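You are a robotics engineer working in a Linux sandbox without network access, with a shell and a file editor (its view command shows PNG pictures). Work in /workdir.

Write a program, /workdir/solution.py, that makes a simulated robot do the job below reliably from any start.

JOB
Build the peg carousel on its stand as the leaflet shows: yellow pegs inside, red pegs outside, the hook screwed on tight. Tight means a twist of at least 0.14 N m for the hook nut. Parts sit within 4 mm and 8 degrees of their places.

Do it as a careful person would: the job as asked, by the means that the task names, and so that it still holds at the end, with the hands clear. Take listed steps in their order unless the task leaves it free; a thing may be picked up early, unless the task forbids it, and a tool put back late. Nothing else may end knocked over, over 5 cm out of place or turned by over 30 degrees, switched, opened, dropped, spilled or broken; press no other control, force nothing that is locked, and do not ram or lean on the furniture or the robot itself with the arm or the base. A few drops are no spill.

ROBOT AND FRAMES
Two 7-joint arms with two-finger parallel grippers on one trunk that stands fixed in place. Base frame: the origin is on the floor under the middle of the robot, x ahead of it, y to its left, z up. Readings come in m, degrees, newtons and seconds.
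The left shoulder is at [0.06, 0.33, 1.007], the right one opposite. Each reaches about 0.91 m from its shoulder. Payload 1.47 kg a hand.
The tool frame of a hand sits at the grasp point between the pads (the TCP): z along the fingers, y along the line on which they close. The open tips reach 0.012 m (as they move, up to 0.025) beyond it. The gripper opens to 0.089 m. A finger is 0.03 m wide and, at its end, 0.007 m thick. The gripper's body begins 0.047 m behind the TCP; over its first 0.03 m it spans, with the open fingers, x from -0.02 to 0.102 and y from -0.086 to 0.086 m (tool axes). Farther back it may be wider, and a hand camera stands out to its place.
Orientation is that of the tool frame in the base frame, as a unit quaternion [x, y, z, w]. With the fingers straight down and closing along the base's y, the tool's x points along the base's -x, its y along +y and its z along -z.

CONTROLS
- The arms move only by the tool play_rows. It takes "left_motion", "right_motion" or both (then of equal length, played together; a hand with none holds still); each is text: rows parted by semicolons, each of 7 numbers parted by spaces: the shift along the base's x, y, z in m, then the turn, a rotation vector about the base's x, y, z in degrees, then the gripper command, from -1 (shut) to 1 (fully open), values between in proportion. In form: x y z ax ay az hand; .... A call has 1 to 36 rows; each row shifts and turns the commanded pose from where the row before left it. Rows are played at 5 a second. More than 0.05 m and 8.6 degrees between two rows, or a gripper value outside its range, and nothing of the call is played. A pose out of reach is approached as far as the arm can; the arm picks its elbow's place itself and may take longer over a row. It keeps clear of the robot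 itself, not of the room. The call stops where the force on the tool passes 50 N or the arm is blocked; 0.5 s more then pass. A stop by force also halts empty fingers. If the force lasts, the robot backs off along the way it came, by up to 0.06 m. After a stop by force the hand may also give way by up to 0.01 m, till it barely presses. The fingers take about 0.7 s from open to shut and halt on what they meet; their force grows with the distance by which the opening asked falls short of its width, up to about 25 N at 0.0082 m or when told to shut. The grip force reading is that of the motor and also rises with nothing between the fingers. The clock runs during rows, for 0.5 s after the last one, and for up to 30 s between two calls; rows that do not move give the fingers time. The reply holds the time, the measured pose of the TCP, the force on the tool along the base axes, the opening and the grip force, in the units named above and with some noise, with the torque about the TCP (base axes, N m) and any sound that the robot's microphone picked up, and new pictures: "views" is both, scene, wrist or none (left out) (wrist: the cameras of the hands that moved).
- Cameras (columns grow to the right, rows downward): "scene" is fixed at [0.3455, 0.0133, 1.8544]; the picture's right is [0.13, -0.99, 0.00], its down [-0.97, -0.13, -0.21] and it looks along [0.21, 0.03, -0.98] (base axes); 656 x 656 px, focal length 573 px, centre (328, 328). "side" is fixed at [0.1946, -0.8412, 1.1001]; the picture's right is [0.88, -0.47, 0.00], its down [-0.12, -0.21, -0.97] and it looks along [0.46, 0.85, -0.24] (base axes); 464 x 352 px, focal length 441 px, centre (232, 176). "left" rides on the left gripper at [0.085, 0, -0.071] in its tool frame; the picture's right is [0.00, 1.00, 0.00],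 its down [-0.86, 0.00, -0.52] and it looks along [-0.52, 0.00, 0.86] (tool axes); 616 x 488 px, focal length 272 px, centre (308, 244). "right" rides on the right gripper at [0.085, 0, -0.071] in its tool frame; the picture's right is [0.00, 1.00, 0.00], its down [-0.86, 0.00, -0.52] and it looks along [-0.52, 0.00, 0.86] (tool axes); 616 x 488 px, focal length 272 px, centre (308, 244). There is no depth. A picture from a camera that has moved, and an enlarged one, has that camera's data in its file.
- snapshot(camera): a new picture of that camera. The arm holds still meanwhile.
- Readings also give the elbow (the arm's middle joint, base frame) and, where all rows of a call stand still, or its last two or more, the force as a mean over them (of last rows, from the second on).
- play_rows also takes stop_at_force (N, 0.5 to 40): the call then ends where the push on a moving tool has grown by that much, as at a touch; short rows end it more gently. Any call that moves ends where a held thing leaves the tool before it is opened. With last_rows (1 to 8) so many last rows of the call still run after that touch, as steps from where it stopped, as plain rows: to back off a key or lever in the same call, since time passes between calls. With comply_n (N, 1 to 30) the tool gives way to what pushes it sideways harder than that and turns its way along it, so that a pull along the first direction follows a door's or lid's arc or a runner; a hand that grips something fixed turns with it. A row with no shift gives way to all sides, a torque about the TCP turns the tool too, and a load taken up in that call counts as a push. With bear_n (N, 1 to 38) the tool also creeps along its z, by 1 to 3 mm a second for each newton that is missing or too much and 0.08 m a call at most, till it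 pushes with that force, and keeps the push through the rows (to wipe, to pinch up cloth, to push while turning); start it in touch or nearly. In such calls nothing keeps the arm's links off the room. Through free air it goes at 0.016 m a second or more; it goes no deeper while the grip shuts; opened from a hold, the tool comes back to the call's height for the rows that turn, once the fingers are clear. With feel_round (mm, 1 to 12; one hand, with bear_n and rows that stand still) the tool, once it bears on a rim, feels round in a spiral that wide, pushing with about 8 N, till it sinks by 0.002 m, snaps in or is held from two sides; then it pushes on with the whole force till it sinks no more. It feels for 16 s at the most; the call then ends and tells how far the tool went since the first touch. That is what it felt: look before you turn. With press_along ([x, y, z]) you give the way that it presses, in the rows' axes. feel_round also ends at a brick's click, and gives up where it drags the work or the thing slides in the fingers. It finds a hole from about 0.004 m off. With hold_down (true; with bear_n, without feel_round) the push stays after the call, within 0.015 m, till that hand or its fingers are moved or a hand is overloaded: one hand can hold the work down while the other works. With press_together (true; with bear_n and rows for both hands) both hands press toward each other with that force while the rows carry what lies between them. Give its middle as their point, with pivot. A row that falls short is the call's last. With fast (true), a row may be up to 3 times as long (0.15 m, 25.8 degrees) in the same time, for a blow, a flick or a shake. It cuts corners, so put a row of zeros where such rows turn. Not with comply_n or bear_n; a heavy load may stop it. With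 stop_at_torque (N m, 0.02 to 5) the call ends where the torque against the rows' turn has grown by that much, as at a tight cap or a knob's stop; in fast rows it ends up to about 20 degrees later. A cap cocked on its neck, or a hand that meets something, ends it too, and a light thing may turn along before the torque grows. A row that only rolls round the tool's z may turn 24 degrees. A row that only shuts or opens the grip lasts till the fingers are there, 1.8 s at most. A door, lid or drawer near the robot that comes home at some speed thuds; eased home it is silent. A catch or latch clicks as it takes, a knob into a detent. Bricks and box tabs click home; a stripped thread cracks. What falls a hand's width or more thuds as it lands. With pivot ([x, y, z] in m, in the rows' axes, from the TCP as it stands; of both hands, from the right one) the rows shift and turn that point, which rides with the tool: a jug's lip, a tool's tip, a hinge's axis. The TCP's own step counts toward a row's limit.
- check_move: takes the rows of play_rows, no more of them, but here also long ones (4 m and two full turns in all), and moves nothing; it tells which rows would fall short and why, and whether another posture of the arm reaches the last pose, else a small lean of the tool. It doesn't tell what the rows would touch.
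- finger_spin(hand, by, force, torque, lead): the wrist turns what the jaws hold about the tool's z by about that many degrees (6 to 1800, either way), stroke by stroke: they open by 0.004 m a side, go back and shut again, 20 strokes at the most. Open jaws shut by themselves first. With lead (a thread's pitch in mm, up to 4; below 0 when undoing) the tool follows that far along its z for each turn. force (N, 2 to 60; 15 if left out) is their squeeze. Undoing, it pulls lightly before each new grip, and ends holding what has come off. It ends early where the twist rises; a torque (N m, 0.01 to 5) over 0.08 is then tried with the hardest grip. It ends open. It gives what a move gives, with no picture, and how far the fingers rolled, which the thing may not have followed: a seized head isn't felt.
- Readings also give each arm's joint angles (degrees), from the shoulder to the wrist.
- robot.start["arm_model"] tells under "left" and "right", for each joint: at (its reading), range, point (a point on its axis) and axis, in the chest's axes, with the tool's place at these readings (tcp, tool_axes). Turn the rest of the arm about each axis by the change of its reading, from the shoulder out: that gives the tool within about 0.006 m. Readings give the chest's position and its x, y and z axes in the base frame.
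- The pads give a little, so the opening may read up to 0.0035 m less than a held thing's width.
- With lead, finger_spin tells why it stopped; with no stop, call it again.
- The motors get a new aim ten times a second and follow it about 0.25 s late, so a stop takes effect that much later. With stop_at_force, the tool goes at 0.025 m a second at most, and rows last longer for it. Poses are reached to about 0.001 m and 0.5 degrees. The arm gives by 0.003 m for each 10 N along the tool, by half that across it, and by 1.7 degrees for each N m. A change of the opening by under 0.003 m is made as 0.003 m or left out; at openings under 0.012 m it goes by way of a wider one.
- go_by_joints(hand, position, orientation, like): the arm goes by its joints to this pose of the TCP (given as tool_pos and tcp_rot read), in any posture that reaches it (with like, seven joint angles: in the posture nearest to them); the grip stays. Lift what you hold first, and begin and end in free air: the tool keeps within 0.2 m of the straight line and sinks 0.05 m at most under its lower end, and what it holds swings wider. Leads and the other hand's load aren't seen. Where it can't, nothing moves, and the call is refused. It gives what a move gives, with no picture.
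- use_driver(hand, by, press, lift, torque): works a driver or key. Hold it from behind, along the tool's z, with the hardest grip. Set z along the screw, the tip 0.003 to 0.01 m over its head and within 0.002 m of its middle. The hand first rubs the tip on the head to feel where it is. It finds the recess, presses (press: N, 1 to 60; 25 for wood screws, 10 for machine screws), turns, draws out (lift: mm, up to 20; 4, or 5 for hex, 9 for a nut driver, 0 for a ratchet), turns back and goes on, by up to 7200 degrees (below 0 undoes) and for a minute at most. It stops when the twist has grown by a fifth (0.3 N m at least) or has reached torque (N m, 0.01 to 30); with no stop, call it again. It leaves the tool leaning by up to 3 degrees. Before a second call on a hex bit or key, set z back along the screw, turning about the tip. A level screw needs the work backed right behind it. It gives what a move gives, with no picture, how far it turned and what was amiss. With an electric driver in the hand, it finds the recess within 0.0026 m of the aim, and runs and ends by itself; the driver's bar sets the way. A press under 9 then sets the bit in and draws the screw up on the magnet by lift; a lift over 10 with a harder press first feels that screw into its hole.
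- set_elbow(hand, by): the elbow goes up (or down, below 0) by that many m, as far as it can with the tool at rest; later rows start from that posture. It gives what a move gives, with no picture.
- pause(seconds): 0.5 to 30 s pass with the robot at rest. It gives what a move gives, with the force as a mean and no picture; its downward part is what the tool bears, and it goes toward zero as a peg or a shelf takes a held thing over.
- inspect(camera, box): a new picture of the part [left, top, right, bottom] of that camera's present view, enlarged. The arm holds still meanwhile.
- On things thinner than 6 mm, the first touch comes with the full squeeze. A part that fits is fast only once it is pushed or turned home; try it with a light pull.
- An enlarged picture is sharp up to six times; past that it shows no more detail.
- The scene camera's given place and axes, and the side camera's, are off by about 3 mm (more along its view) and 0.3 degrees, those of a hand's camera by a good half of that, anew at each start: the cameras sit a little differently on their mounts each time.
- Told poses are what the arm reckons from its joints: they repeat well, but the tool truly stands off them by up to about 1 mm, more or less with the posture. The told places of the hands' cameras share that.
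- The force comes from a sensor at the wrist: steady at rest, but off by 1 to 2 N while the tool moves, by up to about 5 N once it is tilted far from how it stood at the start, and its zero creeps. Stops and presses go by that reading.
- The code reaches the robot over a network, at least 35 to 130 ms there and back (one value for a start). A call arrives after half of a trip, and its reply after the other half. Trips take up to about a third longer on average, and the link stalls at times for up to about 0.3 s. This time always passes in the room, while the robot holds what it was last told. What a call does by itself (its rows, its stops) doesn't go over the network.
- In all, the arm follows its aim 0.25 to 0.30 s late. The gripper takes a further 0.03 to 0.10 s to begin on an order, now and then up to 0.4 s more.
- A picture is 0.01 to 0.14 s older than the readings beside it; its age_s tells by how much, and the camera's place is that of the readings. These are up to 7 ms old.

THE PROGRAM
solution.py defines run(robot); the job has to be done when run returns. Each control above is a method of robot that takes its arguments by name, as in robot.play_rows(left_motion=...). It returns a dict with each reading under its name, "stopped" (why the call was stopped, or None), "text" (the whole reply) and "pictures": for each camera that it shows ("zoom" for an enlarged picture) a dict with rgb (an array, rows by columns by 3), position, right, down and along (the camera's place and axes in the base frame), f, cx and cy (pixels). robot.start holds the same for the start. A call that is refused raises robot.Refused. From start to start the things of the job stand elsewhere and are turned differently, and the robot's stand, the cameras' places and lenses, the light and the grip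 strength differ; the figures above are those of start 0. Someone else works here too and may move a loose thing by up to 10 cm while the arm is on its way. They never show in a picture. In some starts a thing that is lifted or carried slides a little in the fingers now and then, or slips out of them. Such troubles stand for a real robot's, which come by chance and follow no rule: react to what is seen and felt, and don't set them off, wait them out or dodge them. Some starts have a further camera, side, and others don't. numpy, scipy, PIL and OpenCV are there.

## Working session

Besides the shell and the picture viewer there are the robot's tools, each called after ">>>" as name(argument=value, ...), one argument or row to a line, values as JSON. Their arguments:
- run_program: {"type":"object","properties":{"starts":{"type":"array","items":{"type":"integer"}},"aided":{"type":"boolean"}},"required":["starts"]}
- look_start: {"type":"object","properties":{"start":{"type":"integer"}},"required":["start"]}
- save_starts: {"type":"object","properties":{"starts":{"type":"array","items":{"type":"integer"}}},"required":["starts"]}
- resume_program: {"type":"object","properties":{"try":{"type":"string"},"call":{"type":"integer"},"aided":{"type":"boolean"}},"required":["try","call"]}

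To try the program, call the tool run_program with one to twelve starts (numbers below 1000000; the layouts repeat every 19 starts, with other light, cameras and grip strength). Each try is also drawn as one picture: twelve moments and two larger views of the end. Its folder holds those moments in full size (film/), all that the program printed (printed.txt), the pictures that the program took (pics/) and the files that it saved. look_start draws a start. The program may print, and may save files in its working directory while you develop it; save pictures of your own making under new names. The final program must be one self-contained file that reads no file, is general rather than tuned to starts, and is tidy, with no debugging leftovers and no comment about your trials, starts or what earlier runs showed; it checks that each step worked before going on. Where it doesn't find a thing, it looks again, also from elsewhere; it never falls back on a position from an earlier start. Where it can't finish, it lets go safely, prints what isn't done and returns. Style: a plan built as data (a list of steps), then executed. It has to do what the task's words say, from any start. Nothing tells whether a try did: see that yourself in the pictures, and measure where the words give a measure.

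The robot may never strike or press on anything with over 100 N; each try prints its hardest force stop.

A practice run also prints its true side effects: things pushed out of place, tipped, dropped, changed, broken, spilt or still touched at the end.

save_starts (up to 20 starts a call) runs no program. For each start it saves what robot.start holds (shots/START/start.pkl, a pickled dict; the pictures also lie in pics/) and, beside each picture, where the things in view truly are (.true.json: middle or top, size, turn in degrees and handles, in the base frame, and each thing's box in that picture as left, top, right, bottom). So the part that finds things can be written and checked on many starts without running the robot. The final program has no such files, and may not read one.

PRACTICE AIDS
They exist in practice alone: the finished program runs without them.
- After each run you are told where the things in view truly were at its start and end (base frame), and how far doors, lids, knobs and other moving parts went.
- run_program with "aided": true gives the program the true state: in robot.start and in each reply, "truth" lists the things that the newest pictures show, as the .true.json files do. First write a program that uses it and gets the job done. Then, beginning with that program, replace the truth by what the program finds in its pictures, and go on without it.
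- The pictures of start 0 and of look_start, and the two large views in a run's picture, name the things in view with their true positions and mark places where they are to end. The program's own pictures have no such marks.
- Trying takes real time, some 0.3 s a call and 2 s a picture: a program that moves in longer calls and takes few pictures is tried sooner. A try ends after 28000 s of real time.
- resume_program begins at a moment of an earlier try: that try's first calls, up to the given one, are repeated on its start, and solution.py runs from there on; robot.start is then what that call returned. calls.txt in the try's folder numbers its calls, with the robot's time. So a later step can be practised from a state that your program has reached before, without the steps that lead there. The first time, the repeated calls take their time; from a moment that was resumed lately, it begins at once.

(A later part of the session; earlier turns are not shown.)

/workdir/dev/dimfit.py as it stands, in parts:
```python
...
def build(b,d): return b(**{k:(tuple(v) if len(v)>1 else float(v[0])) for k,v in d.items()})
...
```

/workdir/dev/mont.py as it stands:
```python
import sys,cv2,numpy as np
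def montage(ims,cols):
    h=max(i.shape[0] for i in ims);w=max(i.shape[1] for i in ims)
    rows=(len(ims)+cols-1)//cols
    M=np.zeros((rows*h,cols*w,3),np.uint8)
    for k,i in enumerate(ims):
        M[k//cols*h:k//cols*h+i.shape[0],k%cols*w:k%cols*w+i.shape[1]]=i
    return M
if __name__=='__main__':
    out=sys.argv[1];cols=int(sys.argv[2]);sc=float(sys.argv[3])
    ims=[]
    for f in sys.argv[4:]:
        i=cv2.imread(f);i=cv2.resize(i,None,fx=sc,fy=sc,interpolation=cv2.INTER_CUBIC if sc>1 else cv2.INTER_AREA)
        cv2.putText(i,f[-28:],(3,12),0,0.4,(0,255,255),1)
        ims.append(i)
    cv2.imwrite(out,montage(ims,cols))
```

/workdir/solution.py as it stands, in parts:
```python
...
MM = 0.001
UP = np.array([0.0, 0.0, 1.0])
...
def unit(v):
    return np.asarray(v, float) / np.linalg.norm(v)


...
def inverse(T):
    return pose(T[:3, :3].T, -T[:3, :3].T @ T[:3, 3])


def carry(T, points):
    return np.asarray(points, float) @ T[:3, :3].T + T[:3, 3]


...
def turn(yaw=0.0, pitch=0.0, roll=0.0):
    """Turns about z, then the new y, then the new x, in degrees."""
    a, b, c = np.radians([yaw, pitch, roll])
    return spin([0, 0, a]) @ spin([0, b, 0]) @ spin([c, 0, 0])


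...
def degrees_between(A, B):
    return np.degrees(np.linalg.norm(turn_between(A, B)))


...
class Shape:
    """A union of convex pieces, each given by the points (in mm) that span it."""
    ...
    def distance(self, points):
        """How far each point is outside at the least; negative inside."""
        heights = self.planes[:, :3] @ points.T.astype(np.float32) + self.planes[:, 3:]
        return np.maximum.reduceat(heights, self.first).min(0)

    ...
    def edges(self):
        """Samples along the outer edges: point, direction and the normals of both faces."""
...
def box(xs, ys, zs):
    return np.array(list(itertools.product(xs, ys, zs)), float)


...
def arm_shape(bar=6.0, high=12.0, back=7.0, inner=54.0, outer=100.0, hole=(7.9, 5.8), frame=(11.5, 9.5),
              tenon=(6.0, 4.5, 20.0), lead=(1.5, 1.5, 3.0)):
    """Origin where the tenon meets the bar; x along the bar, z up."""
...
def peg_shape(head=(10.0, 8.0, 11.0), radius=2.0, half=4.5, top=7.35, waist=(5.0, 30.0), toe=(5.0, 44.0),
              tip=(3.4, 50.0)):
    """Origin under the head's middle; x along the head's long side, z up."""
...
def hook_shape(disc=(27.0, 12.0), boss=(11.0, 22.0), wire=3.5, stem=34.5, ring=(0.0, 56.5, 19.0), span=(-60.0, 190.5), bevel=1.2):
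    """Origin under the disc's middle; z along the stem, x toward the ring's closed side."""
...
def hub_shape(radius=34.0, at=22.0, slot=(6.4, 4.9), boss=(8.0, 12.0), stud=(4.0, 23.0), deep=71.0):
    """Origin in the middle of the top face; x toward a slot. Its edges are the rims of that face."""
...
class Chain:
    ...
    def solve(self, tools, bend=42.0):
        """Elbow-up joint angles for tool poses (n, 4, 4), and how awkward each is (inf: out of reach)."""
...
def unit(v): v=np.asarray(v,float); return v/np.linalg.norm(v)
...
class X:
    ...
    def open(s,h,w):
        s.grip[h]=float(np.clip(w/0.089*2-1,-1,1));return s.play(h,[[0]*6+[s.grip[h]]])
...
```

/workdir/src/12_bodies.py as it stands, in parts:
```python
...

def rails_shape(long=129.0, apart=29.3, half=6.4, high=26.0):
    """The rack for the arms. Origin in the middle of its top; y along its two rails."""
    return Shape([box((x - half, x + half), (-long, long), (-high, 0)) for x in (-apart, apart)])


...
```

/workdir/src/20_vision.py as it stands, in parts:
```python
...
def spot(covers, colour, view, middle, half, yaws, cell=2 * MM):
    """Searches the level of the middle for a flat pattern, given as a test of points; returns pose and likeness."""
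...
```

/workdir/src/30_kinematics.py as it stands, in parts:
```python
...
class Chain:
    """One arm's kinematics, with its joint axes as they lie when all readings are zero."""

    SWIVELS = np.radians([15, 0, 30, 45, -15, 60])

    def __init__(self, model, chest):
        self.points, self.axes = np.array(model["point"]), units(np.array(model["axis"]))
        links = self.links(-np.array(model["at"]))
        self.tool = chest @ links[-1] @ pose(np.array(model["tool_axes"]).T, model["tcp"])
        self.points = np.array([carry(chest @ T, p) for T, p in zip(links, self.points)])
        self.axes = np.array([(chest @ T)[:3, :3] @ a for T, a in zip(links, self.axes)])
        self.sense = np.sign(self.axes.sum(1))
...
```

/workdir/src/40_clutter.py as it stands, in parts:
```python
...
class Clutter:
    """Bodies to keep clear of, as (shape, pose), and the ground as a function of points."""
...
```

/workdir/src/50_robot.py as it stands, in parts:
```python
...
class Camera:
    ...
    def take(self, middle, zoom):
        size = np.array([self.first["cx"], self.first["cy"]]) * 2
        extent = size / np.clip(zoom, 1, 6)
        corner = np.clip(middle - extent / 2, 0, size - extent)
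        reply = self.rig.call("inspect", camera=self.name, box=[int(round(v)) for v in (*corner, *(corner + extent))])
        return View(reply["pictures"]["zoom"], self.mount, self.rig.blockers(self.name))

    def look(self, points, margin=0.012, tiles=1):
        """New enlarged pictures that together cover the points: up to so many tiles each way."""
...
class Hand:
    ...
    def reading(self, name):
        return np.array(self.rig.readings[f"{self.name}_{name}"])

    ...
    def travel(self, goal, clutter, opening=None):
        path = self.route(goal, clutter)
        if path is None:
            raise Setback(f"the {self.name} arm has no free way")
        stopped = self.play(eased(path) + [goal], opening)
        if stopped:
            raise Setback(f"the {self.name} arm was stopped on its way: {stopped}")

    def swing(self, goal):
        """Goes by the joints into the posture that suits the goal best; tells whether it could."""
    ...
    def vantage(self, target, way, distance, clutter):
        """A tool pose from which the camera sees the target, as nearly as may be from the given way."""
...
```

View /workdir/dev/m0.png

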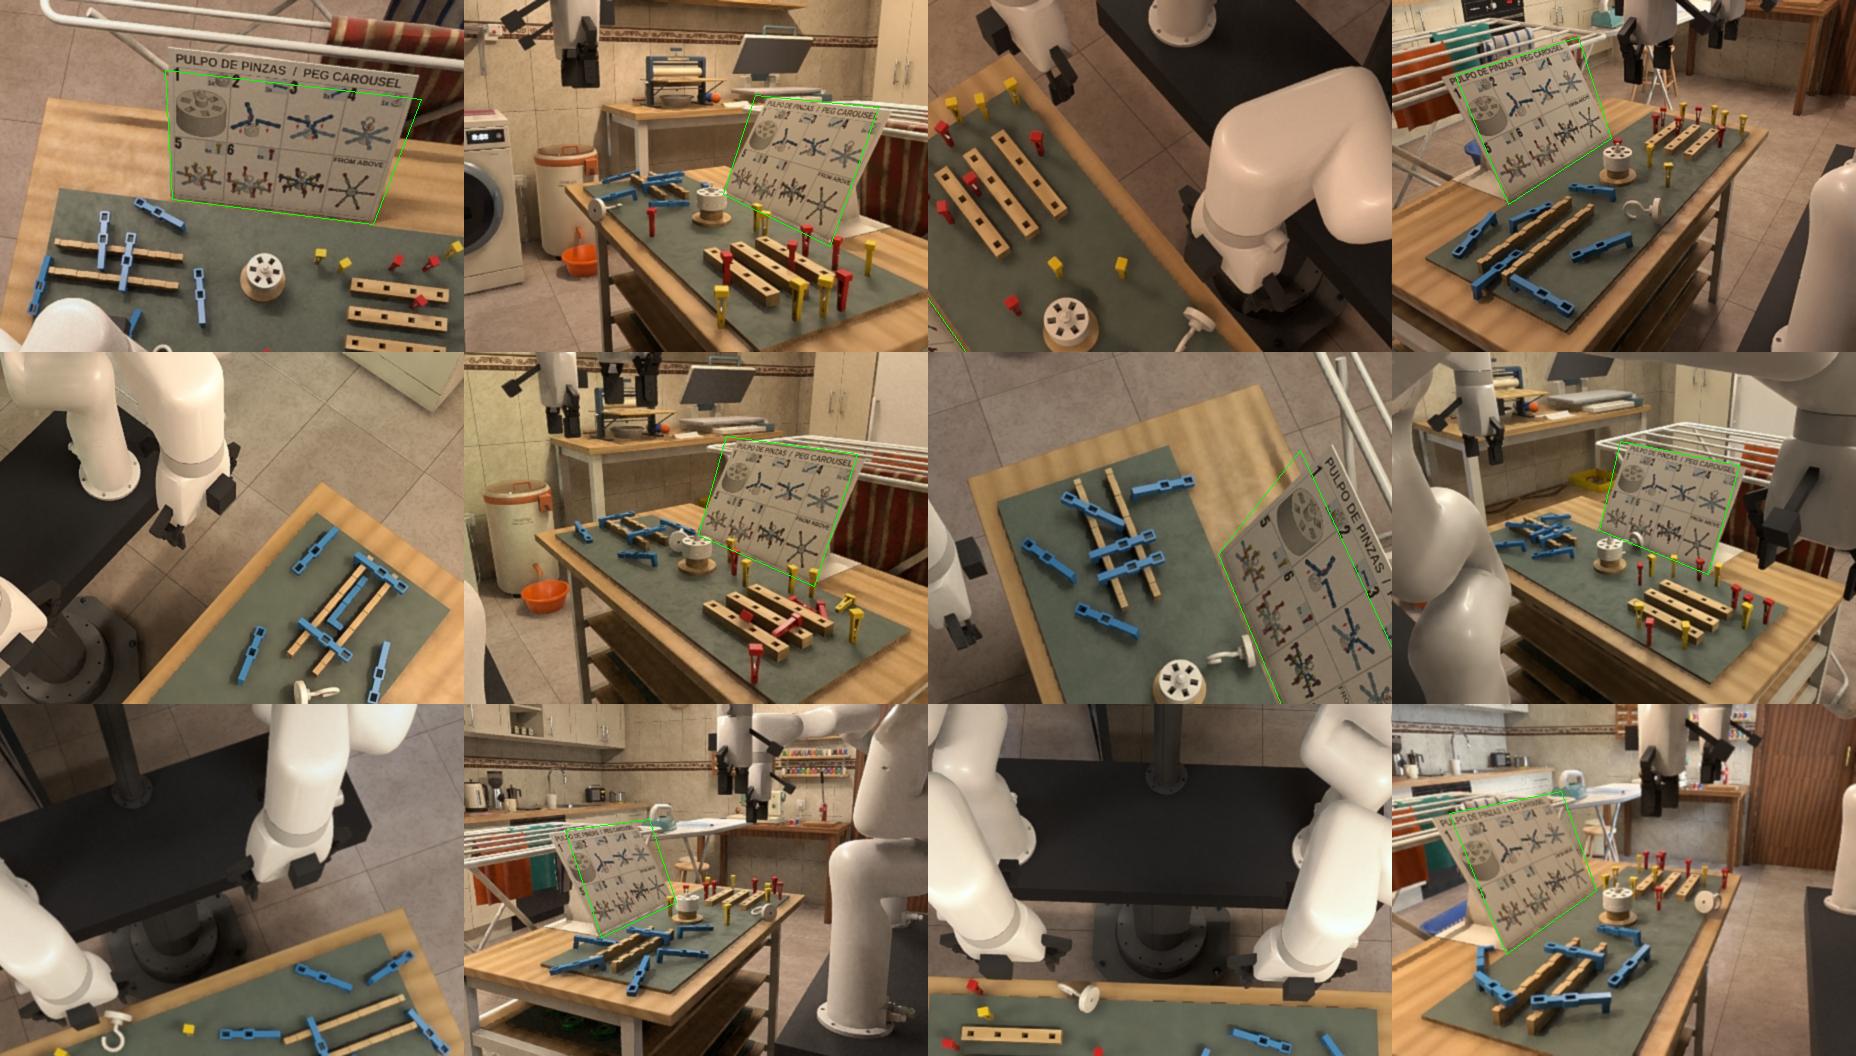

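```bash
cd /workdir && python - <<'E'
s=open('/workdir/src/12_bodies.py').read()
s=s[:s.index("def rails_shape")]+'''def racks_shape(rails=(10.5, 292.0, 29.3, 129.0, 6.4, 26.0), blocks=(-27.2, -268.0, 58.2, 96.0, 13.2, 18.0)):
    """The two rails for the arms and the three blocks for the pegs, from the middle of the mat's top."""
    return Shape([box((x + k * apart - half, x + k * apart + half), (y - long, y + long), (0, high))
                  for (x, y, apart, long, half, high), ks in ((rails, (-1, 1)), (blocks, (-1, 0, 1))) for k in ks], 2.5)


def hub_face(points):
    """Which points, in the hub's frame, lie over its top face."""
    angle = (np.arctan2(points[:, 1], points[:, 0]) + np.pi / 6) % (np.pi / 3) - np.pi / 6
    radius = np.hypot(points[:, 0], points[:, 1]) / MM
    return (radius < 34) & ((abs(radius * np.cos(angle) - 22) > 6.4) | (abs(radius * np.sin(angle)) > 4.9))


ARM, PEG, HOOK, HUB, RACKS = arm_shape(), peg_shape(), hook_shape(), hub_shape(), racks_shape()
MAT_HALF, MAT_THICK, HUB_HEIGHT = np.array([0.165, 0.440]), 0.009, 0.071
MAT = Shape([box((-165, 165), (-440, 440), (-9, 0))], 3.0)
MAT.cloud = MAT.edges[0]
LEAFLET = Shape([[(x, y, z) for x, z in ((175, -9), (323, 248), (327, -9)) for y in (-212, 212)]], 7.0)
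TABLE = box((-207, 375), (-510, 510), [-9]) * MM
'''
open('/workdir/src/12_bodies.py','w').write(s)
E
cat > src/60_bench.py <<'E'


# ---------------------------------------------------------------- the work place

def way(azimuth, elevation):
    return turn(azimuth, -elevation)[:, 0]


def side_of(name):
    return 1 if name == "left" else -1


class Bench:
    """What stands fixed: the hub on its stand, and the mat with the racks on it and the leaflet behind it."""

    def __init__(self, hub, mat):
        self.hub, self.mat = hub, mat

    @property
    def bodies(self):
        return [(HUB, self.hub), (RACKS, self.mat), (MAT, self.mat), (LEAFLET, self.mat)]

    def ground(self, points):
        on_mat = (abs(carry(inverse(self.mat), points)[:, :2]) < MAT_HALF + MM).all(1)
        return self.mat[2, 3] - MAT_THICK * ~on_mat

    def clutter(self, bodies=(), lift=0.0):
        """The bench with further bodies on it; with a lift, also the layer in which loose parts may stand."""
        return Clutter(self.bodies + list(bodies), lambda points: self.ground(points) + lift)
E
cat > dev/hook.py <<'E'


# ======== dev only
import pickle as _pk, time as _tm, sys as _sys
np.set_printoptions(precision=4,suppress=True,linewidth=170)
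class _Rec:
    def __init__(s,r):
        s.r=r;s.start=r.start;s.Refused=r.Refused;s.f=open('log.pk','wb');s.n=0;s.t0=_tm.time();s.w('start',{},r.start)
    def w(s,name,k,rep):
        rep={a:b for a,b in rep.items() if a!='truth'}
        if name!='start' and 'pictures' in rep: rep['pictures']={c:dict(p,rgb=cv2.imencode('.png',p['rgb'],[16,1])[1]) for c,p in rep['pictures'].items()}
        _pk.dump((s.n,name,k,rep,_tm.time()-s.t0),s.f);s.f.flush();s.n+=1
    def __getattr__(s,name):
        def f(**k):
            rep=getattr(s.r,name)(**k);s.w(name,k,rep);return rep
        return f
def ypr(T): return np.round(Rotation.from_matrix(T[:3,:3]).as_euler('ZYX',degrees=True),1)
_run=run
def run(robot):
    global REC
    REC=_Rec(robot);_run(REC);print('real %.0f s, cpu %.0f s, calls %d'%(_tm.time()-REC.t0,_tm.process_time(),REC.n))
E
cat > dev/x4.py <<'E'
def run(robot):
    rig=Rig(robot)
    for h in rig.hands.values(): print(h.name,h.swing(h.rest),h.reading('joint angles'))
    v=rig.scene.take(np.array([328,328]),1)
    H,l=spot((hub_face,(.045,.045)),'light',v,(.62,0,.82),(.25,.35),range(0,60,6))
    M,k=spot((lambda p:(MAT.distance(p-UP*MM)<0)&(RACKS.distance(p+UP*MM)>0),(.19,.47)),'mat',v,H[:3,3]-UP*HUB_HEIGHT,(.1,.1),np.arange(-6,7,1.5))
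    print(H[:3,3],l,M[:3,3],ypr(M),k)
    b=Bench(H,M);cl=b.clutter(lift=.065)
    region=carry(M,box(np.linspace(-207,230,12),np.linspace(-510,510,25),(-9,60))*MM)
    rig.scene.look(region,tiles=3)
    rig.scene.look(carry(H,HUB.corners))
    for h in rig.hands.values():
        s=side_of(h.name)
        def go(target,w,d):
            T=h.vantage(target,w,d,cl)
            try: h.travel(T,cl)
            except Setback as e: print(e,T[:3,3]);return
            q=h.chain.solve(T[None])
            print(REC.n,h.name,T[:3,3],ypr(T),'view off %.0f'%np.degrees(np.arccos(unit((T@HAND_CAMERA)[:3,3]-target)@w)),'err',((h.tool-T)[:3,3]*1000).round(1),'%.2f'%degrees_between(T,h.tool),'q',h.reading('joint angles').round(),'dq',(h.reading('joint angles')-q[0][0]).round(),'t',rig.readings['t'])
        half=region[(region[:,1]-M[1,3])*s>-.05]
        for az,el in((100,50),(170,60),(-100,50)):
            go(carry(M,(0,s*.27,0)),way(s*az,el),.36);h.camera.take(np.array([308,244]),1);h.camera.look(half,tiles=2)
        for az,el in((-110,55),(0,80),(110,55)):
            go(H[:3,3],way(s*az,el),.19);h.camera.look(carry(H,HUB.corners),.004)
        h.travel(h.rest,cl);print(h.reading('joint angles'))
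E
cat > dev/build.sh <<'E'
#!/bin/bash
# build.sh [experiment files...]  -> solution.py with the dev hook
cd /workdir && cat src/*.py "$@" dev/hook.py > solution.py && python -c "import ast;ast.parse(open('solution.py').read())"
E
chmod +x dev/build.sh; dev/build.sh dev/x4.py; time python -c "import solution"
```

```text
real	0m0.446s
user	0m0.540s
sys	0m0.068s
```

>>> run_program(
  starts=[0],
)

```text
start 0: the program ran to its end; ended at 68 s after 60 calls; force stops 0; side effects: none; picture: runs/007_start0/film.png
truly, at the start (base frame, m): carousel arm middle [0.788, 0.211, 0.756], turned 65.0 degrees; hanging peg middle [0.485, -0.372, 0.77], turned -31.0 degrees; hanging peg middle [0.663, -0.309, 0.779], turned 42.0 degrees; carousel arm middle [0.531, 0.239, 0.754], turned 161.0 degrees; hanging peg middle [0.718, -0.161, 0.779], turned -52.0 degrees; hanging peg middle [0.737, -0.261, 0.779], turned 159.0 degrees; carousel arm middle [0.712, 0.311, 0.771], turned 6.0 degrees; hanging peg middle [0.62, -0.43, 0.779], turned -54.0 degrees; hanging peg middle [0.523, -0.034, 0.779], turned 48.0 degrees; carousel arm middle [0.675, 0.258, 0.768], turned 0.0 degrees; hanging peg middle [0.58, -0.419, 0.779], turned -84.0 degrees; hanging peg middle [0.542, -0.294, 0.779], turned 74.0 degrees; carousel arm middle [0.613, 0.421, 0.756], turned 172.0 degrees; hanging peg middle [0.732, -0.113, 0.779], turned 92.0 degrees; hanging peg middle [0.744, -0.329, 0.779], turned -150.0 degrees; carousel arm middle [0.626, 0.107, 0.756], turned 12.0 degrees
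truly, at the end (base frame, m): carousel arm middle [0.788, 0.211, 0.756], turned 65.0 degrees; hanging peg middle [0.485, -0.372, 0.77], turned -31.0 degrees; hanging peg middle [0.663, -0.309, 0.779], turned 42.0 degrees; carousel arm middle [0.531, 0.239, 0.754], turned 161.0 degrees; hanging peg middle [0.718, -0.161, 0.779], turned -52.0 degrees; hanging peg middle [0.737, -0.261, 0.779], turned 159.0 degrees; carousel arm middle [0.712, 0.311, 0.771], turned 6.0 degrees; hanging peg middle [0.62, -0.43, 0.779], turned -54.0 degrees; hanging peg middle [0.523, -0.034, 0.779], turned 48.0 degrees; carousel arm middle [0.675, 0.258, 0.768], turned 0.0 degrees; hanging peg middle [0.58, -0.419, 0.779], turned -84.0 degrees; hanging peg middle [0.542, -0.294, 0.779], turned 74.0 degrees; carousel arm middle [0.613, 0.421, 0.756], turned 172.0 degrees; hanging peg middle [0.732, -0.113, 0.779], turned 92.0 degrees; hanging peg middle [0.744, -0.329, 0.779], turned -150.0 degrees; carousel arm middle [0.626, 0.107, 0.756], turned 12.0 degrees
left True [ -9.  -31.8 -20.5 137.6 -11.1  73.1 -23.2]
right True [ -9.1 -32.3 -20.4 138.  -11.   72.8 -23.1]
[ 0.685 -0.013  0.82 ] 0.7925843 [ 0.665 -0.015  0.749] [0. 0. 0.] 0.7228701
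12 left [0.6359 0.3636 0.9873] [105.  10. 180.] view off 6 err [-0.5 -0.  -0.5] 0.28 q [-3. 19. -5. 90. 12. 70. 93.] dq [ 35.  -4. -43.  -0.  16.   1. -10.] t 11.9
18 left [0.5695 0.1998 0.9883] [ 30. -40. 180.] view off 21 err [-0.5  0.4  0.3] 0.36 q [ 13.  -4.  10. 128. -50.  41.  88.] dq [-90.  10.  85.   2.  14. -12.  -8.] t 16.1
24 left [0.6359 0.1464 0.9873] [-105.   10. -180.] view off 6 err [-0.7 -0.6 -0.4] 0.43 q [  7.  28.  20.  78. -20.  78. -75.] dq [ 6. -2. -8.  1.  4. -2. -2.] t 21.5
30 left [ 0.6289 -0.0691  0.882 ] [ 45. -50. 180.] view off 16 err [1.2 0.5 1. ] 0.29 q [ 56.  56. -11.  59. -42.  75. 109.] dq [ 15.  -1. -29.   2.  22. -10.  -6.] t 27.3
32 left [ 0.6485 -0.0228  0.9134] [ 15. -20. 180.] view off 5 err [-0.1 -0.4 -0.3] 0.31 q [ 30.  36.   6.  79. -24.  54.  63.] dq [ 12.  -2. -18.   1.  13.  -3.  -6.] t 29.9
34 left [0.6814 0.0005 0.9197] [105.  10. 180.] view off 3 err [-0.4  0.8  0.3] 0.38 q [ 26.  46.   0.  59.   8.  69. 128.] dq [ 11.  -1. -20.  -0.  16.   0.  -7.] t 33.6
[ -4.1 -33.2 -24.6 137.7 -13.5  73.6 -21. ]
37 right [ 0.6359 -0.3936  0.9873] [-105.   10. -180.] view off 6 err [ 0.6  0.  -0.2] 0.32 q [-4. 20. -8. 88. 14. 72. 90.] dq [ 35.  -3. -44.  -1.  18.   1. -11.] t 42.2
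43 right [ 0.5695 -0.2298  0.9883] [-30. -40. 180.] view off 21 err [-0.9 -0.2  0.3] 0.21 q [ 11.  -6.   8. 130. -50.  38.  85.] dq [-80.   9.  75.   2.  14. -12.  -8.] t 46.4
49 right [ 0.6359 -0.1764  0.9873] [105.  10. 180.] view off 6 err [ 0.   0.3 -0.6] 0.31 q [  6.  26.  16.  81. -18.  76. -79.] dq [ 10.  -2. -14.   0.   6.  -2.  -4.] t 51.8
55 right [0.663  0.009  0.9158] [135.  20. 180.] view off 19 err [-0.1  0.8  0.5] 0.07 q [ 26.  48.  18.  59. -34.  74. -88.] dq [ 1. -0. -2. -0.  2. -0. -1.] t 54.7
57 right [ 0.6485 -0.0228  0.9134] [ 15. -20. 180.] view off 5 err [ 0.4  0.4 -0.8] 0.33 q [ 25.  28.   5.  96. -12.  38.  22.] dq [ 21.  -3. -25.   1.  18.  -3. -10.] t 59.3
59 right [ 0.6814 -0.0265  0.9197] [-105.   10. -180.] view off 3 err [-0.5 -1.4 -0.5] 0.42 q [ 30.  43. -10.  65.  16.  66. 122.] dq [ 19.  -2. -31.   1.  24.   0. -12.] t 63.9
[  9.4 -37.9 -34.1 137.6 -21.1  76.  -13.3]
real 86 s, cpu 3 s, calls 61
```

```bash
cd /workdir && sed -i 's/np.radians(\[15, 0, 30, 45, -15, 60\])/np.radians([5, 20, -10, 35, -25, 50])/' src/30_kinematics.py && dev/build.sh dev/x4.py && python dev/mont.py dev/m1.png 9 0.33 runs/007_start0/pics/0*_zoom.png
```

```text
(no output)
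```

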